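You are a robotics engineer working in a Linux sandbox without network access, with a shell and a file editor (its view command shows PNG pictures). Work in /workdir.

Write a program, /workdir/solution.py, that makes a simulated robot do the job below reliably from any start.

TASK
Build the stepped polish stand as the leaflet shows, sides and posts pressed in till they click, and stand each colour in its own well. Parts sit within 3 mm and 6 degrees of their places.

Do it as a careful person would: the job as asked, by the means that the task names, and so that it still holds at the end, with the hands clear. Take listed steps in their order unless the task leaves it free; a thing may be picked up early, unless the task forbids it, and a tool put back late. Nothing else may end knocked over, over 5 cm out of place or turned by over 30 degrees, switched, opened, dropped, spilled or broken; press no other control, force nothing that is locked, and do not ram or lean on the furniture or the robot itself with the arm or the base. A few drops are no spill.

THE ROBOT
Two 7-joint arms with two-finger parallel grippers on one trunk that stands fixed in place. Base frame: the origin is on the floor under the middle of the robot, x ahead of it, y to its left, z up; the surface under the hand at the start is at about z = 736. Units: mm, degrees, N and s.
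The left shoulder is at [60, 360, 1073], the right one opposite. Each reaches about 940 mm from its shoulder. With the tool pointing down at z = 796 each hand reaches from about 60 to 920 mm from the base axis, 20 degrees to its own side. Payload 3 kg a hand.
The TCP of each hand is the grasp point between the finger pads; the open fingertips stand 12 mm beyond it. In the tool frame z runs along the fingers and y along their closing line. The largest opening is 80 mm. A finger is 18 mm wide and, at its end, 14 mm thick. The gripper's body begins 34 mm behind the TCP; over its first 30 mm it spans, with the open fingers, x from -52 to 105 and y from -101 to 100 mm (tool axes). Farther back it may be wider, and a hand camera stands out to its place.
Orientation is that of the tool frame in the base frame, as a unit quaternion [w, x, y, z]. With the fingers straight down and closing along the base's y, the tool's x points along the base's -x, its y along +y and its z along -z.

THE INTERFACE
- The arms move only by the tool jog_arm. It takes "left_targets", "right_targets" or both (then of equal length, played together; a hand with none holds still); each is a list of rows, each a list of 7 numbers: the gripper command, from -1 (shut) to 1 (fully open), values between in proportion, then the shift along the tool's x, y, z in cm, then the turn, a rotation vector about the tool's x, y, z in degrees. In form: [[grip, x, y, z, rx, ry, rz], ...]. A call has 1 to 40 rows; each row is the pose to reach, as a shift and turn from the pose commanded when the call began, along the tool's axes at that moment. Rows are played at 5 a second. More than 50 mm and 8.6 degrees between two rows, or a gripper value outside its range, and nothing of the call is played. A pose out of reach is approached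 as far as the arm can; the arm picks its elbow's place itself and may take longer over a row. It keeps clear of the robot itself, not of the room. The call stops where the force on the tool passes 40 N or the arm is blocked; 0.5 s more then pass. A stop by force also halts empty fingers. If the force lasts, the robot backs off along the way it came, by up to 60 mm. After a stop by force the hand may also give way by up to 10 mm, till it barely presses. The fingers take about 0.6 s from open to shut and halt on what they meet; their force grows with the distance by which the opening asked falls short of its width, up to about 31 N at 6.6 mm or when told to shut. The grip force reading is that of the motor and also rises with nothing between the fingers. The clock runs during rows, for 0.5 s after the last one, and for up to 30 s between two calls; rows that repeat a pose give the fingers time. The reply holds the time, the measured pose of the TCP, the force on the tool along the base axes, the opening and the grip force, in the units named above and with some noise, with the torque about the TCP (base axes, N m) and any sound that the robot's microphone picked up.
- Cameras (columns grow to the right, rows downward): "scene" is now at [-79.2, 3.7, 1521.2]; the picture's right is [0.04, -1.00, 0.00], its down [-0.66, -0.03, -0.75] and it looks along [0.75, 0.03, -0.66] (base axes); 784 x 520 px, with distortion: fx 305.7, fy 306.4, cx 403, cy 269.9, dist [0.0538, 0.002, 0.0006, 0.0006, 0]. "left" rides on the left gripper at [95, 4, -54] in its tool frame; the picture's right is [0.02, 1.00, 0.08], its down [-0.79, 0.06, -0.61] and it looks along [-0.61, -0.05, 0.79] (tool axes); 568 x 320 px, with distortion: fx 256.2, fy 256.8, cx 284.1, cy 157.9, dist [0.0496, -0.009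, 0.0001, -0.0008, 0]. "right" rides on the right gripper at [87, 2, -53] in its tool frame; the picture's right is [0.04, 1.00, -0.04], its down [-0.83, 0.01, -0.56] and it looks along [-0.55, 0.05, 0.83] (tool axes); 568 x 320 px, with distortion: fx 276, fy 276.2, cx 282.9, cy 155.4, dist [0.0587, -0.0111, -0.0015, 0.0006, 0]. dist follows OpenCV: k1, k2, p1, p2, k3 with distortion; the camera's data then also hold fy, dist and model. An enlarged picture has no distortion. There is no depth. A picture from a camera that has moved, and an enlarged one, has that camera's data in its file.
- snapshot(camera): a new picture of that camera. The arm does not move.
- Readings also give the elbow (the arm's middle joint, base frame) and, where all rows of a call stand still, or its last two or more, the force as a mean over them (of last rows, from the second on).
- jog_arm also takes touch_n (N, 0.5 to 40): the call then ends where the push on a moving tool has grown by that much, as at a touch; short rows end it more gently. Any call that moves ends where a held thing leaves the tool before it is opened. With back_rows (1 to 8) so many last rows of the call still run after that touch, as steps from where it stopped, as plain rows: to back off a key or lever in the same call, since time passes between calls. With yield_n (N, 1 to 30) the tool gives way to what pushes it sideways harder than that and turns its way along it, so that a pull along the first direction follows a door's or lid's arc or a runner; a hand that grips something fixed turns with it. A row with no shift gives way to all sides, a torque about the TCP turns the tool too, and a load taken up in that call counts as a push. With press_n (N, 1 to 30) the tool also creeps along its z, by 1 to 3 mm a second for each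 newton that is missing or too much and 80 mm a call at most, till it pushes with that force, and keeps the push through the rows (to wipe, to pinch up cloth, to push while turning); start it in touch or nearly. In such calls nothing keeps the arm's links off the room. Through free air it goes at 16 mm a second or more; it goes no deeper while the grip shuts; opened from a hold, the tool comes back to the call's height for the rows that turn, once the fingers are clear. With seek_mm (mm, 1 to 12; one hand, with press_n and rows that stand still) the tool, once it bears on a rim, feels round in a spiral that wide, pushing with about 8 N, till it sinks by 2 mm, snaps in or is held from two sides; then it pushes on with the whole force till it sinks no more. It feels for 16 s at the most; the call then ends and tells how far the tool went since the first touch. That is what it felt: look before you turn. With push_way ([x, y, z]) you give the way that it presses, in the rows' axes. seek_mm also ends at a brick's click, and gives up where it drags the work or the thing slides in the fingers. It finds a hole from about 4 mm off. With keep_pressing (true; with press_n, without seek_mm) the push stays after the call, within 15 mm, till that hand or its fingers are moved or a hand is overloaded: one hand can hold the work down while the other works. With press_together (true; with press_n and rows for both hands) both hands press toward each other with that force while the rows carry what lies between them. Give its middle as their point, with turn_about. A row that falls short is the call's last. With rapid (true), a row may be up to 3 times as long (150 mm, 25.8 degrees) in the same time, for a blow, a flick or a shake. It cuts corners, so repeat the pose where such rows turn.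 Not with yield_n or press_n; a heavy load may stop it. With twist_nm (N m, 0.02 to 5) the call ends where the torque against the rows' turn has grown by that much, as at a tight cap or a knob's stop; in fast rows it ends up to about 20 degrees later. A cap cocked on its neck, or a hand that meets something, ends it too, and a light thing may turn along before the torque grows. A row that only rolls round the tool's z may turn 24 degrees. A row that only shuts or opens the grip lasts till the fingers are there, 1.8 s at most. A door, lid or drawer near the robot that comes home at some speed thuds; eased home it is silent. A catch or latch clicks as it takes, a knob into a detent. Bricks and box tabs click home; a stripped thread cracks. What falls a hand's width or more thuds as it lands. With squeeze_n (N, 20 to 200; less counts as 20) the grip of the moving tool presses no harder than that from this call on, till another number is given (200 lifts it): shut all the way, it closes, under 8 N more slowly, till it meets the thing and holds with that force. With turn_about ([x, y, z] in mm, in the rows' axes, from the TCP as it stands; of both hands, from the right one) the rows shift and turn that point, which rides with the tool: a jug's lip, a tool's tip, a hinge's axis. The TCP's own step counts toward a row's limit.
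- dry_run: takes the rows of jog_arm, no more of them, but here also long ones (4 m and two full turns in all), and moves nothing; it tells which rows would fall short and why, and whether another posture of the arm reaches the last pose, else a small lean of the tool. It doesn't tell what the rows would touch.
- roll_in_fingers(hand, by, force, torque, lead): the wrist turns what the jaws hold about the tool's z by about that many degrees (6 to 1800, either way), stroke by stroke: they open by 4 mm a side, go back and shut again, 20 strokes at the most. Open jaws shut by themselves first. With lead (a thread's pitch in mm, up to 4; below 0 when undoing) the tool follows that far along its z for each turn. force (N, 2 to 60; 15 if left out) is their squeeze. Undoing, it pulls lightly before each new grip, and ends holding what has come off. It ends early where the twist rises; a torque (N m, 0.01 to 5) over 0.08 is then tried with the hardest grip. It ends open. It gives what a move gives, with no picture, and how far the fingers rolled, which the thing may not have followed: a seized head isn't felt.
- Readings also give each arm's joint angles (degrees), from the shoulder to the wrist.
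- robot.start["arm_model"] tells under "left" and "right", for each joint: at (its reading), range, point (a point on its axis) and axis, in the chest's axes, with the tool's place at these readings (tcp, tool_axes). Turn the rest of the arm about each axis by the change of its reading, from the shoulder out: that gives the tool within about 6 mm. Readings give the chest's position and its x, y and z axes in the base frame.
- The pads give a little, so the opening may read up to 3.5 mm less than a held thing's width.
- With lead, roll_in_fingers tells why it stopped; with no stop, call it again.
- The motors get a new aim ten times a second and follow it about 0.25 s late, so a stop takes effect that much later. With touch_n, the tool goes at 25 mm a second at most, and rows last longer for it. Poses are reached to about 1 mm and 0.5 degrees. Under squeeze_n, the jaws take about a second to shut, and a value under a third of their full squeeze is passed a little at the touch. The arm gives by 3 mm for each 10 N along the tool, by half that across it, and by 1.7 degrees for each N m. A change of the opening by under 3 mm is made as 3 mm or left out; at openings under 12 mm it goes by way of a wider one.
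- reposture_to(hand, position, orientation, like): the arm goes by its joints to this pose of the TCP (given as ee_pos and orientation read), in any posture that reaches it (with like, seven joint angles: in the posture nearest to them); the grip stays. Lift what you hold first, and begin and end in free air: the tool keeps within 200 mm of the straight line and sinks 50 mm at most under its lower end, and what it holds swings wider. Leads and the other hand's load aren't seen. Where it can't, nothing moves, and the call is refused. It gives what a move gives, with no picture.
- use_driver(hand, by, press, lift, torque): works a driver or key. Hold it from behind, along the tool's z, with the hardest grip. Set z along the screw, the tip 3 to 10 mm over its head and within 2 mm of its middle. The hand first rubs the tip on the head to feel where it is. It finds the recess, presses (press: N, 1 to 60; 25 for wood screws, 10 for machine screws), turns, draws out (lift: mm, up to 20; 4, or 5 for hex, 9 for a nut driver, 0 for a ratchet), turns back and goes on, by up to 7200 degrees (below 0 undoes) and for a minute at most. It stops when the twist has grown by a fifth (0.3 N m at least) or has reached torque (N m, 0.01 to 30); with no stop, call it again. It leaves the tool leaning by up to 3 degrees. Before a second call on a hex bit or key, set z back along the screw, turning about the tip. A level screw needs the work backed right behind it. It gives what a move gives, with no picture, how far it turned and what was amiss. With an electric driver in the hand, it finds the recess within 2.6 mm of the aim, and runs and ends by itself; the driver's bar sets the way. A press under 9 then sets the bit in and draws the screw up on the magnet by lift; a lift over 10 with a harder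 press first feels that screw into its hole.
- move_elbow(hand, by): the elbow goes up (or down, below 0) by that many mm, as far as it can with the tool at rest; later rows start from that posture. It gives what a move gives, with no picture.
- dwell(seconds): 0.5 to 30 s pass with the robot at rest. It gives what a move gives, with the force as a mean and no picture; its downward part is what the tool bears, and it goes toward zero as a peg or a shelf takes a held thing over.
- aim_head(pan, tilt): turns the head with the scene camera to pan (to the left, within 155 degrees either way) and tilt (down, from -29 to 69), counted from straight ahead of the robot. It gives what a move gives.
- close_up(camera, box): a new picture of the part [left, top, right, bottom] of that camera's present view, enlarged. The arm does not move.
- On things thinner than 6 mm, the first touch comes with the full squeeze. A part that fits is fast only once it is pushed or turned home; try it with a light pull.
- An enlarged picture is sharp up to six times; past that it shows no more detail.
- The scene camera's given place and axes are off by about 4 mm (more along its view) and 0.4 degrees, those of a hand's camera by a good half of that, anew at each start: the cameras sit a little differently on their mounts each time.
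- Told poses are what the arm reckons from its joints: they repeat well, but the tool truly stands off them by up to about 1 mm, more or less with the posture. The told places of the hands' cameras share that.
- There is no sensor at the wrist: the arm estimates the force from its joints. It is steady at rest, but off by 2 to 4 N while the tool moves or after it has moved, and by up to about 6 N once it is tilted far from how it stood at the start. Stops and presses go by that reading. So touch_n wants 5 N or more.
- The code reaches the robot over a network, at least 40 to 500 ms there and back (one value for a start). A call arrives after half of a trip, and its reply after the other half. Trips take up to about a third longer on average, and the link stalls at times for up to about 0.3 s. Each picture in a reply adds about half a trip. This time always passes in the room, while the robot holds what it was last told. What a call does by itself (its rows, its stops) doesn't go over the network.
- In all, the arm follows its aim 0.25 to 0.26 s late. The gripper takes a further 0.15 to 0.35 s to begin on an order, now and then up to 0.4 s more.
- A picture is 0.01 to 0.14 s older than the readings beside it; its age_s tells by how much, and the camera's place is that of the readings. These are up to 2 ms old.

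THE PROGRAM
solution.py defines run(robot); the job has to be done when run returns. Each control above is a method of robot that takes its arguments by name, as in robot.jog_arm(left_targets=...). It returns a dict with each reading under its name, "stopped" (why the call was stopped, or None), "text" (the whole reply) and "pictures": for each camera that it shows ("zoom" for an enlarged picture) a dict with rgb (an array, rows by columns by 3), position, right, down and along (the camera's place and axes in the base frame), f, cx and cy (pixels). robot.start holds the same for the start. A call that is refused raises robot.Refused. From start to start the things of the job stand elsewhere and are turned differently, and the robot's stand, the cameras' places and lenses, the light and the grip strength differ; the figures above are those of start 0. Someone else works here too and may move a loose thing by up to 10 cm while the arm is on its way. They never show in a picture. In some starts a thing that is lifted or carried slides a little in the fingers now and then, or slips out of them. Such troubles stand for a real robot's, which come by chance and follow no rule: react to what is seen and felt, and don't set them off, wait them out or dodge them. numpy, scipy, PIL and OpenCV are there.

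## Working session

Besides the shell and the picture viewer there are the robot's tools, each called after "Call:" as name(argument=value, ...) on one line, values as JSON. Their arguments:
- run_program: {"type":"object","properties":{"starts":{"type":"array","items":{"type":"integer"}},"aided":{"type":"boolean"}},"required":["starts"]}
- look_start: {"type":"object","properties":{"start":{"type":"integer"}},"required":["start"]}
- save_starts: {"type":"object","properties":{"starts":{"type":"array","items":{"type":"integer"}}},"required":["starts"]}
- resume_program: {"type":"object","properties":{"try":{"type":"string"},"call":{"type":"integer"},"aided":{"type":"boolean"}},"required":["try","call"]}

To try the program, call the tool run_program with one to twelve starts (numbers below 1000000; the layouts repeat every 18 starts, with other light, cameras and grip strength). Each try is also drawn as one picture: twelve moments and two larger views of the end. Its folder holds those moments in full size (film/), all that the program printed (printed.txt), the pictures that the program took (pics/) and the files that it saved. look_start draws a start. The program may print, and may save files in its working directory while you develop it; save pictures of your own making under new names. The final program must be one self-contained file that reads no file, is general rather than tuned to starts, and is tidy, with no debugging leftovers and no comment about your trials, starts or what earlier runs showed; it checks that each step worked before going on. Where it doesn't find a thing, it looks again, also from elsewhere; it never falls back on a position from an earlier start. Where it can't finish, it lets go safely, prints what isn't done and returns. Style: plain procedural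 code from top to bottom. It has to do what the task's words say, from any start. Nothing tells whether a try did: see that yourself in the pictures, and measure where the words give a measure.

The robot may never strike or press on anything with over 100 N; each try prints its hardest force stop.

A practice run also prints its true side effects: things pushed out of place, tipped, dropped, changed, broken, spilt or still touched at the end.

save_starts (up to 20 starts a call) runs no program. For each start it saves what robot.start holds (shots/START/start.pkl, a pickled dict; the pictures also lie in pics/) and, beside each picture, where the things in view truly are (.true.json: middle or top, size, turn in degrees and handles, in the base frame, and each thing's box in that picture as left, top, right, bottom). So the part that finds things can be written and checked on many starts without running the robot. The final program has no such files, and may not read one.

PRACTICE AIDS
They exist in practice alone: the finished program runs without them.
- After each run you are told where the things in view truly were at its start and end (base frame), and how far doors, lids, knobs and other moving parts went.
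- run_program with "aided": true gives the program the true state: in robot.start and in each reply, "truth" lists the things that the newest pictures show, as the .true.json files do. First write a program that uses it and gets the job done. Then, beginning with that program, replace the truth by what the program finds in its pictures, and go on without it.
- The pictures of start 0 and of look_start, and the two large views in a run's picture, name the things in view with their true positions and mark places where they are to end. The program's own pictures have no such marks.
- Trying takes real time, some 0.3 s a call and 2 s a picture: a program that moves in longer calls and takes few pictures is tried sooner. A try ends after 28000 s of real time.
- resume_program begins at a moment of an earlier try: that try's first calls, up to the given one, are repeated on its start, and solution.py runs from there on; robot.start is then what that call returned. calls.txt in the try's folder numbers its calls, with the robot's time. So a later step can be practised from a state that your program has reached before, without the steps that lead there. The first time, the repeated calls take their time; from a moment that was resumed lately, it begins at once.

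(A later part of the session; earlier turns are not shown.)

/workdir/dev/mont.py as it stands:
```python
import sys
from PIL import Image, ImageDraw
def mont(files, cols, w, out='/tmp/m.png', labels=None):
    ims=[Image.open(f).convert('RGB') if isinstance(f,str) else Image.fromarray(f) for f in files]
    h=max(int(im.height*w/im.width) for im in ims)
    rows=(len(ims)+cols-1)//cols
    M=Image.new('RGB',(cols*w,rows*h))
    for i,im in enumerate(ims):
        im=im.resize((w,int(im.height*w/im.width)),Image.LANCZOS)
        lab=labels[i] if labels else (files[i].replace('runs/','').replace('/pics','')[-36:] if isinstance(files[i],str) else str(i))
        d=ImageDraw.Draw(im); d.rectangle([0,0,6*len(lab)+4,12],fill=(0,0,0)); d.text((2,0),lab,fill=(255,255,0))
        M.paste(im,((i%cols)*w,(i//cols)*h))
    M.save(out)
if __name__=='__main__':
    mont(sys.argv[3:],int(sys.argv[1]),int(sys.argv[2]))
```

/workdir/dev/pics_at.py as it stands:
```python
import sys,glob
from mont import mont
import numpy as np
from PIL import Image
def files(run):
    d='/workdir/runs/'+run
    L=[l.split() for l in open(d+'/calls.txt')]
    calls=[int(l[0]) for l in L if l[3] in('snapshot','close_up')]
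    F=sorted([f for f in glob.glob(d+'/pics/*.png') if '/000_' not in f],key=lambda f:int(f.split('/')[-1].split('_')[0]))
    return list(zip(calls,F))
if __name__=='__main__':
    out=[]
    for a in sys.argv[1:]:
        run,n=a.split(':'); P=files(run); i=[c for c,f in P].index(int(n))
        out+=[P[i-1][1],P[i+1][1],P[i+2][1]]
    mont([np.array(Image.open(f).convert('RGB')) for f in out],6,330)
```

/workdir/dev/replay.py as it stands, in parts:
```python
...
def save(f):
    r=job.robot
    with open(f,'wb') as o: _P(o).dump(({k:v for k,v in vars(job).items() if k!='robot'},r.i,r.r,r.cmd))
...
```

Call:
run_program(starts=[656,657,658,659,660,661,662,663,664,665,666,667])

```text
start 656: the program ran to its end; ended at 1132 s after 558 calls; force stops 0; side effects: none; picture: runs/054_start656/film.png
truly, at the start (base frame, mm): header sign middle [585.0, 645.0, 768.0], turned 121.0 degrees; bottle ledge middle [417.0, 528.0, 749.0], turned -59.0 degrees; green tester bottle middle [708.0, 253.0, 778.0], turned 165.0 degrees; beige tester bottle middle [772.0, 149.0, 778.0], turned -25.0 degrees; pink tester bottle middle [786.0, 96.0, 778.0], turned 164.0 degrees; red tester bottle middle [658.0, 163.0, 778.0], turned 25.0 degrees; bottle ledge middle [473.0, 571.0, 749.0], turned 118.0 degrees; blue tester bottle middle [699.0, 45.0, 778.0], turned -51.0 degrees; teal tester bottle middle [602.0, 184.0, 778.0], turned -100.0 degrees; black tester bottle middle [662.0, 96.0, 778.0], turned -167.0 degrees; orange tester bottle middle [741.0, 39.0, 778.0], turned 62.0 degrees; bottle ledge middle [523.0, 620.0, 749.0], turned 127.0 degrees; purple tester bottle middle [623.0, 121.0, 778.0], turned 136.0 degrees; white tester bottle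 middle [702.0, 108.0, 778.0], turned 176.0 degrees; brown tester bottle middle [639.0, 210.0, 778.0], turned 153.0 degrees; yellow tester bottle middle [745.0, 193.0, 778.0], turned 162.0 degrees
truly, at the end (base frame, mm): header sign middle [699.0, 420.0, 931.0], turned 121.0 degrees; bottle ledge middle [629.0, 379.0, 809.0], turned -59.0 degrees; green tester bottle middle [562.0, 407.0, 813.0], turned 121.0 degrees; beige tester bottle middle [583.0, 373.0, 813.0], turned 53.0 degrees; pink tester bottle middle [603.0, 340.0, 813.0], turned -166.0 degrees; red tester bottle middle [623.0, 306.0, 813.0], turned 130.0 degrees; bottle ledge middle [592.0, 356.0, 781.0], turned 121.0 degrees; blue tester bottle middle [600.0, 429.0, 841.0], turned -5.0 degrees; teal tester bottle middle [620.0, 396.0, 841.0], turned 15.0 degrees; black tester bottle middle [640.0, 363.0, 841.0], turned -154.0 degrees; orange tester bottle middle [660.0, 329.0, 841.0], turned 122.0 degrees; bottle ledge middle [667.0, 401.0, 837.0], turned 121.0 degrees; purple tester bottle middle [636.0, 450.0, 869.0], turned 137.0 degrees; white tester bottle middle [656.0, 417.0, 869.0], turned -5.0 degrees; brown tester bottle middle [677.0, 384.0, 869.0], turned -26.0 degrees; yellow tester bottle middle [697.0, 350.0, 869.0], turned 158.0 degrees
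Setback: the ledge does not lie as expected

start 657: the program ran to its end; ended at 1426 s after 711 calls; force stops 0; side effects: none; picture: runs/054_start657/film.png
truly, at the start (base frame, mm): header sign middle [853.0, 164.0, 780.0], turned 83.0 degrees; bottle ledge middle [621.0, 203.0, 761.0], turned 82.0 degrees; black tester bottle middle [599.0, -441.0, 791.0], turned -31.0 degrees; beige tester bottle middle [621.0, -376.0, 791.0], turned -20.0 degrees; pink tester bottle middle [581.0, -282.0, 791.0], turned 78.0 degrees; red tester bottle middle [647.0, -442.0, 791.0], turned -87.0 degrees; bottle ledge middle [688.0, 177.0, 761.0], turned 73.0 degrees; teal tester bottle middle [556.0, -225.0, 791.0], turned -125.0 degrees; yellow tester bottle middle [693.0, -233.0, 791.0], turned 66.0 degrees; blue tester bottle middle [633.0, -295.0, 791.0], turned -99.0 degrees; purple tester bottle middle [621.0, -251.0, 791.0], turned -129.0 degrees; bottle ledge middle [792.0, 175.0, 761.0], turned 85.0 degrees; green tester bottle middle [673.0, -277.0, 791.0], turned 76.0 degrees; white tester bottle middle [660.0, -358.0, 791.0], turned -125.0 degrees; brown tester bottle middle [567.0, -406.0, 791.0], turned -175.0 degrees; orange tester bottle middle [566.0, -343.0, 791.0], turned 109.0 degrees
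truly, at the end (base frame, mm): header sign middle [799.0, -90.0, 948.0], turned 83.0 degrees; bottle ledge middle [671.0, -74.0, 794.0], turned 83.0 degrees; black tester bottle middle [679.0, -14.0, 828.0], turned -130.0 degrees; beige tester bottle middle [673.0, -54.0, 828.0], turned 7.0 degrees; pink tester bottle middle [668.0, -94.0, 828.0], turned -12.0 degrees; red tester bottle middle [664.0, -134.0, 828.0], turned -114.0 degrees; bottle ledge middle [715.0, -80.0, 823.0], turned 83.0 degrees; teal tester bottle middle [722.0, -21.0, 856.0], turned -80.0 degrees; yellow tester bottle middle [718.0, -60.0, 856.0], turned -38.0 degrees; blue tester bottle middle [713.0, -100.0, 856.0], turned 126.0 degrees; purple tester bottle middle [709.0, -140.0, 856.0], turned 141.0 degrees; bottle ledge middle [760.0, -85.0, 852.0], turned 83.0 degrees; green tester bottle middle [768.0, -25.0, 885.0], turned -47.0 degrees; white tester bottle middle [763.0, -65.0, 885.0], turned 110.0 degrees; brown tester bottle middle [758.0, -105.0, 885.0], turned 135.0 degrees; orange tester bottle middle [753.0, -144.0, 885.0], turned 48.0 degrees
Setback: the bottle is not in the fingers

start 658: the program ran to its end; ended at 1289 s after 672 calls; force stops 0; side effects: none; picture: runs/054_start658/film.png
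truly, at the start (base frame, mm): header sign middle [782.0, 460.0, 775.0], turned 103.0 degrees; bottle ledge middle [547.0, 429.0, 755.0], turned 96.0 degrees; blue tester bottle middle [760.0, -47.0, 785.0], turned -80.0 degrees; beige tester bottle middle [763.0, -164.0, 785.0], turned -88.0 degrees; pink tester bottle middle [676.0, -195.0, 785.0], turned 111.0 degrees; red tester bottle middle [646.0, -77.0, 785.0], turned 75.0 degrees; bottle ledge middle [630.0, 443.0, 755.0], turned 106.0 degrees; black tester bottle middle [775.0, -99.0, 785.0], turned 87.0 degrees; white tester bottle middle [643.0, 6.0, 785.0], turned -115.0 degrees; orange tester bottle middle [725.0, -145.0, 785.0], turned -97.0 degrees; teal tester bottle middle [677.0, -131.0, 785.0], turned -148.0 degrees; bottle ledge middle [702.0, 458.0, 755.0], turned 110.0 degrees; yellow tester bottle middle [813.0, -152.0, 785.0], turned 31.0 degrees; purple tester bottle middle [710.0, -63.0, 785.0], turned 115.0 degrees; brown tester bottle middle [782.0, 26.0, 785.0], turned -19.0 degrees; green tester bottle middle [723.0, 19.0, 785.0], turned -173.0 degrees
truly, at the end (base frame, mm): header sign middle [822.0, 195.0, 948.0], turned 103.0 degrees; bottle ledge middle [693.0, 165.0, 789.0], turned 104.0 degrees; blue tester bottle middle [679.0, 225.0, 823.0], turned -36.0 degrees; beige tester bottle middle [688.0, 185.0, 823.0], turned -124.0 degrees; pink tester bottle middle [698.0, 145.0, 823.0], turned 60.0 degrees; red tester bottle middle [708.0, 105.0, 823.0], turned 43.0 degrees; bottle ledge middle [738.0, 175.0, 818.0], turned 103.0 degrees; black tester bottle middle [724.0, 236.0, 853.0], turned 146.0 degrees; white tester bottle middle [734.0, 195.0, 853.0], turned 6.0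 degrees; orange tester bottle middle [742.0, 155.0, 853.0], turned 172.0 degrees; teal tester bottle middle [752.0, 114.0, 853.0], turned -79.0 degrees; bottle ledge middle [783.0, 186.0, 848.0], turned -77.0 degrees; yellow tester bottle middle [769.0, 246.0, 883.0], turned 160.0 degrees; purple tester bottle middle [778.0, 206.0, 883.0], turned 144.0 degrees; brown tester bottle middle [787.0, 166.0, 883.0], turned -20.0 degrees; green tester bottle middle [798.0, 126.0, 883.0], turned 125.0 degrees

start 659: the program ran to its end; ended at 1169 s after 677 calls; force stops 0; side effects: none; picture: runs/054_start659/film.png
truly, at the start (base frame, mm): header sign middle [778.0, 471.0, 770.0], turned 104.0 degrees; bottle ledge middle [554.0, 399.0, 751.0], turned 94.0 degrees; green tester bottle middle [703.0, -37.0, 781.0], turned 175.0 degrees; beige tester bottle middle [697.0, -209.0, 781.0], turned -10.0 degrees; pink tester bottle middle [800.0, -84.0, 781.0], turned -80.0 degrees; red tester bottle middle [665.0, -85.0, 781.0], turned -24.0 degrees; bottle ledge middle [624.0, 428.0, 751.0], turned 99.0 degrees; blue tester bottle middle [729.0, -138.0, 781.0], turned -15.0 degrees; teal tester bottle middle [771.0, 1.0, 781.0], turned 35.0 degrees; black tester bottle middle [791.0, -166.0, 781.0], turned 153.0 degrees; orange tester bottle middle [657.0, 3.0, 781.0], turned -40.0 degrees; bottle ledge middle [703.0, 439.0, 751.0], turned 91.0 degrees; purple tester bottle middle [692.0, -120.0, 781.0], turned -19.0 degrees; white tester bottle middle [739.0, -198.0, 781.0], turned 175.0 degrees; brown tester bottle middle [715.0, 28.0, 781.0], turned 1.0 degrees; yellow tester bottle middle [775.0, -42.0, 781.0], turned -171.0 degrees
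truly, at the end (base frame, mm): header sign middle [821.0, 207.0, 944.0], turned 104.0 degrees; bottle ledge middle [691.0, 175.0, 784.0], turned 104.0 degrees; green tester bottle middle [676.0, 236.0, 819.0], turned -109.0 degrees; beige tester bottle middle [686.0, 196.0, 819.0], turned -63.0 degrees; pink tester bottle middle [696.0, 154.0, 819.0], turned -82.0 degrees; red tester bottle middle [706.0, 115.0, 819.0], turned -39.0 degrees; bottle ledge middle [736.0, 186.0, 814.0], turned 104.0 degrees; blue tester bottle middle [721.0, 246.0, 849.0], turned 13.0 degrees; teal tester bottle middle [732.0, 206.0, 849.0], turned 28.0 degrees; black tester bottle middle [741.0, 165.0, 849.0], turned 137.0 degrees; orange tester bottle middle [752.0, 126.0, 849.0], turned 79.0 degrees; bottle ledge middle [781.0, 197.0, 844.0], turned 104.0 degrees; purple tester bottle middle [767.0, 258.0, 878.0], turned 9.0 degrees; white tester bottle middle [777.0, 217.0, 878.0], turned -126.0 degrees; brown tester bottle middle [787.0, 177.0, 878.0], turned 31.0 degrees; yellow tester bottle middle [796.0, 135.0, 878.0], turned -110.0 degrees
Setback: the ledge does not lie as expected

start 660: the program ran to its end; ended at 1159 s after 579 calls; force stops 0; side effects: none; picture: runs/054_start660/film.png
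truly, at the start (base frame, mm): header sign middle [833.0, 170.0, 779.0], turned 77.0 degrees; bottle ledge middle [645.0, 208.0, 761.0], turned 75.0 degrees; purple tester bottle middle [617.0, -416.0, 790.0], turned 49.0 degrees; beige tester bottle middle [658.0, -427.0, 790.0], turned 2.0 degrees; pink tester bottle middle [657.0, -362.0, 790.0], turned -139.0 degrees; red tester bottle middle [591.0, -215.0, 790.0], turned 15.0 degrees; bottle ledge middle [725.0, 178.0, 761.0], turned 77.0 degrees; black tester bottle middle [651.0, -206.0, 790.0], turned -112.0 degrees; orange tester bottle middle [573.0, -339.0, 790.0], turned -162.0 degrees; blue tester bottle middle [582.0, -271.0, 790.0], turned 11.0 degrees; green tester bottle middle [705.0, -235.0, 790.0], turned 55.0 degrees; bottle ledge middle [798.0, 186.0, 761.0], turned 75.0 degrees; white tester bottle middle [636.0, -286.0, 790.0], turned 146.0 degrees; yellow tester bottle middle [541.0, -395.0, 790.0], turned 95.0 degrees; brown tester bottle middle [630.0, -330.0, 790.0], turned 53.0 degrees; teal tester bottle middle [678.0, -280.0, 790.0], turned -57.0 degrees
truly, at the end (base frame, mm): header sign middle [805.0, -85.0, 944.0], turned 82.0 degrees; bottle ledge middle [679.0, -66.0, 793.0], turned 82.0 degrees; purple tester bottle middle [687.0, -7.0, 826.0], turned -95.0 degrees; beige tester bottle middle [682.0, -46.0, 826.0], turned -53.0 degrees; pink tester bottle middle [676.0, -85.0, 826.0], turned -121.0 degrees; red tester bottle middle [670.0, -124.0, 826.0], turned -44.0 degrees; bottle ledge middle [723.0, -73.0, 821.0], turned 82.0 degrees; black tester bottle middle [731.0, -14.0, 854.0], turned 159.0 degrees; orange tester bottle middle [726.0, -54.0, 854.0], turned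 125.0 degrees; blue tester bottle middle [720.0, -93.0, 854.0], turned -77.0 degrees; green tester bottle middle [715.0, -131.0, 854.0], turned -4.0 degrees; bottle ledge middle [766.0, -79.0, 849.0], turned 82.0 degrees; white tester bottle middle [776.0, -20.0, 882.0], turned -15.0 degrees; yellow tester bottle middle [770.0, -58.0, 882.0], turned 33.0 degrees; brown tester bottle middle [763.0, -98.0, 882.0], turned -99.0 degrees; teal tester bottle middle [758.0, -137.0, 882.0], turned -173.0 degrees

start 661: the program ran to its end; ended at 1051 s after 592 calls; force stops 0; side effects: none; picture: runs/054_start661/film.png
truly, at the start (base frame, mm): header sign middle [850.0, 135.0, 774.0], turned 86.0 degrees; bottle ledge middle [649.0, 149.0, 755.0], turned 77.0 degrees; black tester bottle middle [673.0, -321.0, 785.0], turned 125.0 degrees; beige tester bottle middle [644.0, -392.0, 785.0], turned 28.0 degrees; pink tester bottle middle [613.0, -244.0, 785.0], turned 109.0 degrees; red tester bottle middle [567.0, -239.0, 785.0], turned 58.0 degrees; bottle ledge middle [715.0, 142.0, 755.0], turned 81.0 degrees; white tester bottle middle [660.0, -258.0, 785.0], turned 69.0 degrees; orange tester bottle middle [597.0, -374.0, 785.0], turned 81.0 degrees; blue tester bottle middle [559.0, -330.0, 785.0], turned -126.0 degrees; teal tester bottle middle [522.0, -386.0, 785.0], turned -35.0 degrees; bottle ledge middle [778.0, 132.0, 755.0], turned 77.0 degrees; green tester bottle middle [586.0, -435.0, 785.0], turned -123.0 degrees; purple tester bottle middle [513.0, -426.0, 785.0], turned 89.0 degrees; brown tester bottle middle [620.0, -313.0, 785.0], turned 25.0 degrees; yellow tester bottle middle [647.0, -474.0, 785.0], turned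 123.0 degrees
truly, at the end (base frame, mm): header sign middle [801.0, -127.0, 943.0], turned 80.0 degrees; bottle ledge middle [672.0, -103.0, 788.0], turned 80.0 degrees; black tester bottle middle [682.0, -43.0, 822.0], turned 4.0 degrees; beige tester bottle middle [676.0, -83.0, 822.0], turned -15.0 degrees; pink tester bottle middle [669.0, -123.0, 822.0], turned 77.0 degrees; red tester bottle middle [662.0, -163.0, 822.0], turned -61.0 degrees; bottle ledge middle [717.0, -112.0, 817.0], turned 80.0 degrees; white tester bottle middle [728.0, -51.0, 851.0], turned -9.0 degrees; orange tester bottle middle [721.0, -91.0, 851.0], turned -61.0 degrees; blue tester bottle middle [714.0, -132.0, 851.0], turned 143.0 degrees; teal tester bottle middle [707.0, -172.0, 851.0], turned -123.0 degrees; bottle ledge middle [761.0, -120.0, 846.0], turned 80.0 degrees; green tester bottle middle [773.0, -59.0, 880.0], turned 113.0 degrees; purple tester bottle middle [764.0, -100.0, 880.0], turned 10.0 degrees; brown tester bottle middle [757.0, -140.0, 880.0], turned -110.0 degrees; yellow tester bottle middle [750.0, -179.0, 880.0], turned 61.0 degrees

start 662: the program ran to its end; ended at 1311 s after 679 calls; force stops 0; side effects: none; picture: runs/054_start662/film.png
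truly, at the start (base frame, mm): header sign middle [722.0, 456.0, 771.0], turned 105.0 degrees; bottle ledge middle [521.0, 416.0, 752.0], turned 106.0 degrees; green tester bottle middle [702.0, -163.0, 781.0], turned 177.0 degrees; beige tester bottle middle [733.0, -29.0, 781.0], turned 174.0 degrees; pink tester bottle middle [648.0, 13.0, 781.0], turned 3.0 degrees; red tester bottle middle [605.0, -12.0, 781.0], turned 155.0 degrees; bottle ledge middle [600.0, 400.0, 752.0], turned -84.0 degrees; blue tester bottle middle [685.0, -34.0, 781.0], turned 17.0 degrees; teal tester bottle middle [772.0, -139.0, 781.0], turned -70.0 degrees; black tester bottle middle [659.0, -155.0, 781.0], turned -37.0 degrees; orange tester bottle middle [713.0, 35.0, 781.0], turned 79.0 degrees; bottle ledge middle [669.0, 433.0, 752.0], turned 101.0 degrees; purple tester bottle middle [752.0, -82.0, 781.0], turned 0.0 degrees; white tester bottle middle [680.0, -120.0, 781.0], turned -127.0 degrees; brown tester bottle middle [627.0, -125.0, 781.0], turned -60.0 degrees; yellow tester bottle middle [617.0, -64.0, 781.0], turned 26.0 degrees
truly, at the end (base frame, mm): header sign middle [778.0, 199.0, 937.0], turned 105.0 degrees; bottle ledge middle [740.0, 190.0, 841.0], turned 104.0 degrees; green tester bottle middle [638.0, 225.0, 817.0], turned 102.0 degrees; beige tester bottle middle [648.0, 187.0, 817.0], turned 125.0 degrees; pink tester bottle middle [659.0, 149.0, 817.0], turned -76.0 degrees; red tester bottle middle [667.0, 109.0, 817.0], turned 129.0 degrees; bottle ledge middle [653.0, 167.0, 784.0], turned -75.0 degrees; blue tester bottle middle [682.0, 236.0, 846.0], turned 10.0 degrees; teal tester bottle middle [693.0, 198.0, 846.0], turned -96.0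 degrees; black tester bottle middle [702.0, 159.0, 846.0], turned 8.0 degrees; orange tester bottle middle [711.0, 121.0, 846.0], turned 68.0 degrees; bottle ledge middle [697.0, 178.0, 813.0], turned 104.0 degrees; purple tester bottle middle [725.0, 248.0, 875.0], turned 106.0 degrees; white tester bottle middle [736.0, 210.0, 875.0], turned 173.0 degrees; brown tester bottle middle [745.0, 171.0, 875.0], turned -32.0 degrees; yellow tester bottle middle [755.0, 133.0, 875.0], turned -33.0 degrees
Setback: the ledge is not in the fingers

start 663: the program ran to its end; ended at 1081 s after 617 calls; force stops 0; side effects: none; picture: runs/054_start663/film.png
truly, at the start (base frame, mm): header sign middle [796.0, 333.0, 765.0], turned 91.0 degrees; bottle ledge middle [588.0, 326.0, 746.0], turned -68.0 degrees; black tester bottle middle [732.0, -85.0, 776.0], turned -31.0 degrees; beige tester bottle middle [709.0, -282.0, 776.0], turned 118.0 degrees; pink tester bottle middle [630.0, -119.0, 776.0], turned 151.0 degrees; red tester bottle middle [617.0, -215.0, 776.0], turned -131.0 degrees; bottle ledge middle [653.0, 334.0, 746.0], turned -71.0 degrees; white tester bottle middle [752.0, -138.0, 776.0], turned -162.0 degrees; orange tester bottle middle [637.0, -164.0, 776.0], turned 44.0 degrees; blue tester bottle middle [682.0, -210.0, 776.0], turned 68.0 degrees; teal tester bottle middle [695.0, -156.0, 776.0], turned 29.0 degrees; bottle ledge middle [732.0, 327.0, 746.0], turned -75.0 degrees; green tester bottle middle [667.0, -96.0, 776.0], turned 155.0 degrees; purple tester bottle middle [738.0, -219.0, 776.0], turned -31.0 degrees; brown tester bottle middle [752.0, -266.0, 776.0], turned 41.0 degrees; yellow tester bottle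 middle [624.0, -297.0, 776.0], turned -26.0 degrees
truly, at the end (base frame, mm): header sign middle [821.0, 74.0, 936.0], turned 95.0 degrees; bottle ledge middle [736.0, 68.0, 808.0], turned -86.0 degrees; black tester bottle middle [687.0, 127.0, 813.0], turned -90.0 degrees; beige tester bottle middle [689.0, 85.0, 813.0], turned 58.0 degrees; pink tester bottle middle [692.0, 45.0, 813.0], turned 137.0 degrees; red tester bottle middle [696.0, 4.0, 813.0], turned -174.0 degrees; bottle ledge middle [781.0, 72.0, 838.0], turned 95.0 degrees; white tester bottle middle [731.0, 130.0, 842.0], turned 108.0 degrees; orange tester bottle middle [735.0, 89.0, 842.0], turned 93.0 degrees; blue tester bottle middle [738.0, 49.0, 842.0], turned -48.0 degrees; teal tester bottle middle [742.0, 8.0, 842.0], turned -60.0 degrees; bottle ledge middle [691.0, 65.0, 779.0], turned -86.0 degrees; green tester bottle middle [777.0, 133.0, 872.0], turned 157.0 degrees; purple tester bottle middle [781.0, 93.0, 872.0], turned -152.0 degrees; brown tester bottle middle [784.0, 52.0, 872.0], turned -58.0 degrees; yellow tester bottle middle [787.0, 11.0, 872.0], turned -89.0 degrees

start 664: the program ran to its end; ended at 955 s after 564 calls; force stops 0; side effects: none; picture: runs/054_start664/film.png
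truly, at the start (base frame, mm): header sign middle [857.0, 264.0, 774.0], turned 88.0 degrees; bottle ledge middle [648.0, 258.0, 754.0], turned 92.0 degrees; purple tester bottle middle [710.0, -213.0, 785.0], turned -14.0 degrees; beige tester bottle middle [649.0, -176.0, 785.0], turned -159.0 degrees; pink tester bottle middle [722.0, -309.0, 785.0], turned 114.0 degrees; red tester bottle middle [732.0, -147.0, 785.0], turned -161.0 degrees; bottle ledge middle [719.0, 259.0, 754.0], turned 89.0 degrees; black tester bottle middle [600.0, -202.0, 785.0], turned 74.0 degrees; orange tester bottle middle [588.0, -272.0, 785.0], turned -51.0 degrees; blue tester bottle middle [715.0, -368.0, 785.0], turned 129.0 degrees; green tester bottle middle [603.0, -363.0, 785.0], turned -7.0 degrees; bottle ledge middle [780.0, 267.0, 754.0], turned 88.0 degrees; white tester bottle middle [592.0, -148.0, 785.0], turned -91.0 degrees; yellow tester bottle middle [641.0, -339.0, 785.0], turned 173.0 degrees; brown tester bottle middle [650.0, -233.0, 785.0], turned 25.0 degrees; teal tester bottle middle [643.0, -295.0, 785.0], turned 140.0 degrees
truly, at the end (base frame, mm): header sign middle [826.0, -1.0, 946.0], turned 88.0 degrees; bottle ledge middle [694.0, 6.0, 788.0], turned 87.0 degrees; purple tester bottle middle [697.0, 68.0, 822.0], turned -150.0 degrees; beige tester bottle middle [696.0, 27.0, 822.0], turned 125.0 degrees; pink tester bottle middle [694.0, -15.0, 822.0], turned 124.0 degrees; red tester bottle middle [691.0, -56.0, 822.0], turned -176.0 degrees; bottle ledge middle [740.0, 3.0, 817.0], turned 87.0 degrees; black tester bottle middle [743.0, 65.0, 852.0], turned 104.0 degrees; orange tester bottle middle [741.0, 24.0, 852.0], turned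 -170.0 degrees; blue tester bottle middle [740.0, -17.0, 852.0], turned 52.0 degrees; green tester bottle middle [738.0, -59.0, 852.0], turned -47.0 degrees; bottle ledge middle [787.0, 2.0, 847.0], turned 87.0 degrees; white tester bottle middle [790.0, 64.0, 881.0], turned 8.0 degrees; yellow tester bottle middle [788.0, 23.0, 881.0], turned 67.0 degrees; brown tester bottle middle [785.0, -19.0, 881.0], turned -123.0 degrees; teal tester bottle middle [784.0, -59.0, 881.0], turned 63.0 degrees

start 665: the program ran to its end; ended at 1284 s after 637 calls; force stops 0; side effects: none; picture: runs/054_start665/film.png
truly, at the start (base frame, mm): header sign middle [764.0, 414.0, 774.0], turned 100.0 degrees; bottle ledge middle [521.0, 388.0, 754.0], turned 101.0 degrees; green tester bottle middle [755.0, -234.0, 784.0], turned -97.0 degrees; beige tester bottle middle [686.0, -93.0, 784.0], turned -118.0 degrees; pink tester bottle middle [754.0, -134.0, 784.0], turned 91.0 degrees; red tester bottle middle [607.0, -124.0, 784.0], turned -149.0 degrees; bottle ledge middle [607.0, 383.0, 754.0], turned 103.0 degrees; blue tester bottle middle [656.0, -53.0, 784.0], turned 163.0 degrees; teal tester bottle middle [633.0, -161.0, 784.0], turned 178.0 degrees; black tester bottle middle [625.0, -245.0, 784.0], turned -115.0 degrees; orange tester bottle middle [733.0, -94.0, 784.0], turned 74.0 degrees; bottle ledge middle [696.0, 396.0, 754.0], turned 108.0 degrees; purple tester bottle middle [686.0, -208.0, 784.0], turned -117.0 degrees; white tester bottle middle [613.0, -68.0, 784.0], turned 82.0 degrees; brown tester bottle middle [674.0, -164.0, 784.0], turned -108.0 degrees; yellow tester bottle middle [736.0, -51.0, 784.0], turned -78.0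 degrees
truly, at the end (base frame, mm): header sign middle [788.0, 151.0, 945.0], turned 100.0 degrees; bottle ledge middle [703.0, 136.0, 817.0], turned 100.0 degrees; green tester bottle middle [647.0, 190.0, 822.0], turned -141.0 degrees; beige tester bottle middle [654.0, 150.0, 822.0], turned -151.0 degrees; pink tester bottle middle [662.0, 109.0, 822.0], turned 95.0 degrees; red tester bottle middle [668.0, 69.0, 822.0], turned 166.0 degrees; bottle ledge middle [657.0, 129.0, 788.0], turned 100.0 degrees; blue tester bottle middle [693.0, 198.0, 851.0], turned -164.0 degrees; teal tester bottle middle [700.0, 157.0, 851.0], turned 91.0 degrees; black tester bottle middle [706.0, 117.0, 851.0], turned -168.0 degrees; orange tester bottle middle [713.0, 77.0, 851.0], turned 49.0 degrees; bottle ledge middle [748.0, 144.0, 846.0], turned -81.0 degrees; purple tester bottle middle [738.0, 205.0, 881.0], turned 148.0 degrees; white tester bottle middle [744.0, 164.0, 881.0], turned 110.0 degrees; brown tester bottle middle [752.0, 124.0, 881.0], turned 163.0 degrees; yellow tester bottle middle [759.0, 83.0, 881.0], turned 177.0 degrees
Setback: the ledge does not lie as expected

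start 666: the program ran to its end; ended at 1385 s after 721 calls; force stops 0; side effects: none; picture: runs/054_start666/film.png
truly, at the start (base frame, mm): header sign middle [829.0, 291.0, 768.0], turned 92.0 degrees; bottle ledge middle [613.0, 293.0, 750.0], turned 83.0 degrees; black tester bottle middle [692.0, -127.0, 779.0], turned 102.0 degrees; beige tester bottle middle [729.0, -305.0, 779.0], turned -9.0 degrees; pink tester bottle middle [607.0, -124.0, 779.0], turned -77.0 degrees; red tester bottle middle [729.0, -114.0, 779.0], turned 50.0 degrees; bottle ledge middle [692.0, 281.0, 750.0], turned 90.0 degrees; teal tester bottle middle [671.0, -259.0, 779.0], turned -120.0 degrees; yellow tester bottle middle [676.0, -311.0, 779.0], turned -32.0 degrees; blue tester bottle middle [638.0, -289.0, 779.0], turned 62.0 degrees; purple tester bottle middle [733.0, -254.0, 779.0], turned 60.0 degrees; bottle ledge middle [768.0, 280.0, 750.0], turned 97.0 degrees; green tester bottle middle [723.0, -176.0, 779.0], turned 109.0 degrees; white tester bottle middle [634.0, -240.0, 779.0], turned -39.0 degrees; brown tester bottle middle [676.0, -172.0, 779.0], turned -115.0 degrees; orange tester bottle middle [638.0, -194.0, 779.0], turned 77.0 degrees
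truly, at the end (base frame, mm): header sign middle [821.0, 39.0, 931.0], turned 92.0 degrees; bottle ledge middle [695.0, 34.0, 781.0], turned 93.0 degrees; black tester bottle middle [693.0, 93.0, 814.0], turned -2.0 degrees; beige tester bottle middle [695.0, 54.0, 814.0], turned -9.0 degrees; pink tester bottle middle [697.0, 14.0, 814.0], turned -61.0 degrees; red tester bottle middle [699.0, -25.0, 814.0], turned 32.0 degrees; bottle ledge middle [739.0, 35.0, 809.0], turned 92.0 degrees; teal tester bottle middle [737.0, 94.0, 842.0], turned 168.0 degrees; yellow tester bottle middle [739.0, 55.0, 842.0], turned -110.0 degrees; blue tester bottle middle [740.0, 16.0, 842.0], turned 14.0 degrees; purple tester bottle middle [742.0, -24.0, 842.0], turned 140.0 degrees; bottle ledge middle [783.0, 37.0, 837.0], turned 92.0 degrees; green tester bottle middle [780.0, 95.0, 870.0], turned -24.0 degrees; white tester bottle middle [783.0, 56.0, 870.0], turned -6.0 degrees; brown tester bottle middle [784.0, 17.0, 870.0], turned 110.0 degrees; orange tester bottle middle [786.0, -22.0, 870.0], turned 122.0 degrees
Setback: the ledge does not lie as expected
Setback: the bottle is not in the fingers

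start 667: the program ran to its end; ended at 1052 s after 566 calls; force stops 0; side effects: none; picture: runs/054_start667/film.png
truly, at the start (base frame, mm): header sign middle [869.0, 101.0, 779.0], turned 78.0 degrees; bottle ledge middle [652.0, 158.0, 760.0], turned 88.0 degrees; green tester bottle middle [625.0, -265.0, 790.0], turned -153.0 degrees; beige tester bottle middle [625.0, -418.0, 790.0], turned 72.0 degrees; pink tester bottle middle [643.0, -311.0, 790.0], turned -8.0 degrees; red tester bottle middle [614.0, -488.0, 790.0], turned 142.0 degrees; bottle ledge middle [722.0, 119.0, 760.0], turned 77.0 degrees; blue tester bottle middle [593.0, -387.0, 790.0], turned 17.0 degrees; teal tester bottle middle [537.0, -387.0, 790.0], turned -123.0 degrees; black tester bottle middle [550.0, -482.0, 790.0], turned -150.0 degrees; orange tester bottle middle [537.0, -347.0, 790.0], turned -27.0 degrees; bottle ledge middle [791.0, 123.0, 760.0], turned 73.0 degrees; purple tester bottle middle [633.0, -360.0, 790.0], turned 11.0 degrees; white tester bottle middle [596.0, -319.0, 790.0], turned -103.0 degrees; brown tester bottle middle [563.0, -257.0, 790.0], turned 176.0 degrees; yellow tester bottle middle [528.0, -443.0, 790.0], turned 26.0 degrees
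truly, at the end (base frame, mm): header sign middle [792.0, -149.0, 949.0], turned 78.0 degrees; bottle ledge middle [664.0, -122.0, 793.0], turned 77.0 degrees; green tester bottle middle [678.0, -62.0, 827.0], turned 112.0 degrees; beige tester bottle middle [670.0, -102.0, 827.0], turned 113.0 degrees; pink tester bottle middle [661.0, -141.0, 827.0], turned -55.0 degrees; red tester bottle middle [651.0, -181.0, 827.0], turned 119.0 degrees; bottle ledge middle [709.0, -132.0, 822.0], turned 77.0 degrees; blue tester bottle middle [723.0, -72.0, 856.0], turned -166.0 degrees; teal tester bottle middle [714.0, -113.0, 856.0], turned 164.0 degrees; black tester bottle middle [705.0, -152.0, 856.0], turned 164.0 degrees; orange tester bottle middle [696.0, -192.0, 856.0], turned -87.0 degrees; bottle ledge middle [754.0, -142.0, 851.0], turned 78.0 degrees; purple tester bottle middle [767.0, -83.0, 885.0], turned -159.0 degrees; white tester bottle middle [759.0, -122.0, 885.0], turned 118.0 degrees; brown tester bottle middle [750.0, -162.0, 885.0], turned -170.0 degrees; yellow tester bottle middle [741.0, -201.0, 885.0], turned -50.0 degrees
```

```bash
cd /workdir/dev; cmp ../solution.py ../runs/054_start656/solution.py && echo same; cat colours.py; export OMP_NUM_THREADS=1; python3 colours.py '054_*' 2>&1 | tail -3; ls ../runs/054_start656 ../runs/054_start656/film; grep -H . ../runs/054_*/printed.txt | cut -c9-
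```

```text
same
# colours.py RUN... : per run the rectified chart (from the program's picture) beside the finished stand
from env import *
tiles=[]
for d in sorted(sum((glob.glob('/workdir/runs/'+a) for a in sys.argv[1:]),[])):
    g=Log(d.split('/')[-1]); zs=[i for i,n in enumerate(g.pics) if g.L[n][0]=='close_up']
    i=zs[-3]; g.restore(i); v=g.view(i)
    leaf=[p for p in job.parts if p.kind=='leaflet'][0]
    def crop(P,w,h):
        u=project(v,P); lo=np.maximum(u.min(0),0).astype(int); hi=u.max(0).astype(int)
        return cv2.resize(np.uint8(v.rgb[lo[1]:hi[1],lo[0]:hi[0]]),(w,h),interpolation=cv2.INTER_CUBIC)
    a=crop(apply(leaf.T,on_chart(np.array([-100,100,-100,100]),np.array([-120,-120,120,120]))),230,220)
    b=crop(apply(job.base.T,np.array([[-85,95,25],[-85,-95,25],[45,95,185],[45,-95,185]])),230,220)
    t=np.hstack([a,b,np.zeros((220,10,3),np.uint8)]); cv2.putText(t,d.split('start')[-1],(2,14),0,.5,(255,0,0),2); tiles.append(t)
while len(tiles)%3: tiles.append(0*tiles[0])
Image.fromarray(np.vstack([np.hstack(tiles[i:i+3]) for i in range(0,len(tiles),3)])).save('/tmp/m.png')
    def load(f): return loads(open(f,'rb').read())
                              ~~~~^^^^^^^^
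FileNotFoundError: [Errno 2] No such file or directory: '/workdir/runs/054_start656/log.pkl'
../runs/054_start656:
calls.txt
film
film.png
pics
printed.txt
solution.py

../runs/054_start656/film:
00_0s.png
01_43s.png
02_76s.png
03_153s.png
04_192s.png
05_275s.png
06_344s.png
07_489s.png
08_607s.png
09_833s.png
10_979s.png
11_1132s.png
054_start656/printed.txt:Setback: the ledge does not lie as expected
054_start657/printed.txt:Setback: the bottle is not in the fingers
054_start659/printed.txt:Setback: the ledge does not lie as expected
054_start662/printed.txt:Setback: the ledge is not in the fingers
054_start665/printed.txt:Setback: the ledge does not lie as expected
054_start666/printed.txt:Setback: the ledge does not lie as expected
054_start666/printed.txt:Setback: the bottle is not in the fingers
```

View /tmp/m.png

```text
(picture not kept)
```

```bash
cd /workdir/dev; export OMP_NUM_THREADS=1; cat > t99.py <<'E'
from pics_at import *
for k,ns in enumerate((range(656,662),range(662,668))):
    ims=[]
    for n in ns:
        im=np.array(Image.open(files('054_start%d'%n)[-3][1]).convert('RGB')).copy()
        cv2.putText(im,str(n),(5,25),0,.9,(255,0,0),2); ims.append(cv2.resize(im,(784,520)))
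    Image.fromarray(np.vstack([np.hstack(ims[i:i+2]) for i in (0,2,4)])).save('/tmp/end%d.png'%k)
# true end positions from the run's reply: sign, ledges bottom..top, bottles in listed order
D={656:"699 420 931 592 356 781 629 379 809 667 401 837 562 407 813 583 373 813 603 340 813 623 306 813 600 429 841 620 396 841 640 363 841 660 329 841 636 450 869 656 417 869 677 384 869 697 350 869",
657:"799 -90 948 671 -74 794 715 -80 823 760 -85 852 679 -14 828 673 -54 828 668 -94 828 664 -134 828 722 -21 856 718 -60 856 713 -100 856 709 -140 856 768 -25 885 763 -65 885 758 -105 885 753 -144 885",
658:"822 195 948 693 165 789 738 175 818 783 186 848 679 225 823 688 185 823 698 145 823 708 105 823 724 236 853 734 195 853 742 155 853 752 114 853 769 246 883 778 206 883 787 166 883 798 126 883",
659:"821 207 944 691 175 784 736 186 814 781 197 844 676 236 819 686 196 819 696 154 819 706 115 819 721 246 849 732 206 849 741 165 849 752 126 849 767 258 878 777 217 878 787 177 878 796 135 878",
660:"805 -85 944 679 -66 793 723 -73 821 766 -79 849 687 -7 826 682 -46 826 676 -85 826 670 -124 826 731 -14 854 726 -54 854 720 -93 854 715 -131 854 776 -20 882 770 -58 882 763 -98 882 758 -137 882",
661:"801 -127 943 672 -103 788 717 -112 817 761 -120 846 682 -43 822 676 -83 822 669 -123 822 662 -163 822 728 -51 851 721 -91 851 714 -132 851 707 -172 851 773 -59 880 764 -100 880 757 -140 880 750 -179 880",
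662:"778 199 937 653 167 784 697 178 813 740 190 841 638 225 817 648 187 817 659 149 817 667 109 817 682 236 846 693 198 846 702 159 846 711 121 846 725 248 875 736 210 875 745 171 875 755 133 875",
663:"821 74 936 691 65 779 736 68 808 781 72 838 687 127 813 689 85 813 692 45 813 696 4 813 731 130 842 735 89 842 738 49 842 742 8 842 777 133 872 781 93 872 784 52 872 787 11 872",
664:"826 -1 946 694 6 788 740 3 817 787 2 847 697 68 822 696 27 822 694 -15 822 691 -56 822 743 65 852 741 24 852 740 -17 852 738 -59 852 790 64 881 788 23 881 785 -19 881 784 -59 881",
665:"788 151 945 657 129 788 703 136 817 748 144 846 647 190 822 654 150 822 662 109 822 668 69 822 693 198 851 700 157 851 706 117 851 713 77 851 738 205 881 744 164 881 752 124 881 759 83 881",
666:"821 39 931 695 34 781 739 35 809 783 37 837 693 93 814 695 54 814 697 14 814 699 -25 814 737 94 842 739 55 842 740 16 842 742 -24 842 780 95 870 783 56 870 784 17 870 786 -22 870",
667:"792 -149 949 664 -122 793 709 -132 822 754 -142 851 678 -62 827 670 -102 827 661 -141 827 651 -181 827 723 -72 856 714 -113 856 705 -152 856 696 -192 856 767 -83 885 759 -122 885 750 -162 885 741 -201 885"}
L=[(-61,26),(-14,56),(33,86)]
M=np.array([74+0j]+[x for x,_ in L]+[x+1j*y for x,_ in L for y in (63,21,-21,-63)])
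H=np.array([np.nan]+[z+7 for _,z in L]+[z+4+38 for _,z in L for _y in range(4)])
for n,t in D.items():
    P=np.array(t.split(),float).reshape(-1,3); p=P[:,0]+1j*P[:,1]
    a,b=np.linalg.lstsq(np.c_[M[1:],np.ones(15)],p[1:],rcond=None)[0]; e=abs(a*M+b-p)
    dz=(P[:,2]-abs(a)*H)[1:]; dz-=np.median(dz)
    print(n,'scale %.3f  sign %.1f  ledges %.1f  bottles %.1f  height %.1f  sign over top ledge %.1f'%(abs(a),e[0],e[1:4].max(),e[4:].max(),abs(dz).max(),(P[0,2]-P[3,2])/abs(a)))
E
python3 t99.py
```

```text
Traceback (most recent call last):
  File "/workdir/dev/t99.py", line 6, in <module>
    cv2.putText(im,str(n),(5,25),0,.9,(255,0,0),2); ims.append(cv2.resize(im,(784,520)))
    ^^^
NameError: name 'cv2' is not defined
```

View /tmp/end0.png

```text
The path /tmp/end0.png does not exist. Please provide a valid path.
```

View /tmp/end1.png

```text
The path /tmp/end1.png does not exist. Please provide a valid path.
```

```bash
cd /workdir/dev; export OMP_NUM_THREADS=1; sed -i '1a import cv2' t99.py; python3 t99.py
```

```text
656 scale 0.923  sign 0.6  ledges 0.7  bottles 1.3  height 0.6  sign over top ledge 101.8
657 scale 0.956  sign 0.3  ledges 0.7  bottles 1.4  height 0.5  sign over top ledge 100.4
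658 scale 0.982  sign 0.3  ledges 0.3  bottles 1.1  height 0.6  sign over top ledge 101.8
659 scale 0.992  sign 0.5  ledges 0.6  bottles 1.2  height 0.5  sign over top ledge 100.8
660 scale 0.941  sign 0.7  ledges 0.7  bottles 1.3  height 0.3  sign over top ledge 100.9
661 scale 0.966  sign 0.6  ledges 0.7  bottles 1.3  height 0.2  sign over top ledge 100.4
662 scale 0.951  sign 0.7  ledges 0.8  bottles 1.5  height 0.5  sign over top ledge 100.9
663 scale 0.972  sign 1.7  ledges 1.1  bottles 1.2  height 0.7  sign over top ledge 100.8
664 scale 0.984  sign 1.4  ledges 1.0  bottles 1.1  height 0.5  sign over top ledge 100.6
665 scale 0.977  sign 0.3  ledges 0.8  bottles 1.0  height 0.4  sign over top ledge 101.4
666 scale 0.933  sign 0.7  ledges 0.8  bottles 1.2  height 0.4  sign over top ledge 100.8
667 scale 0.971  sign 2.0  ledges 1.0  bottles 1.0  height 0.1  sign over top ledge 100.9
```

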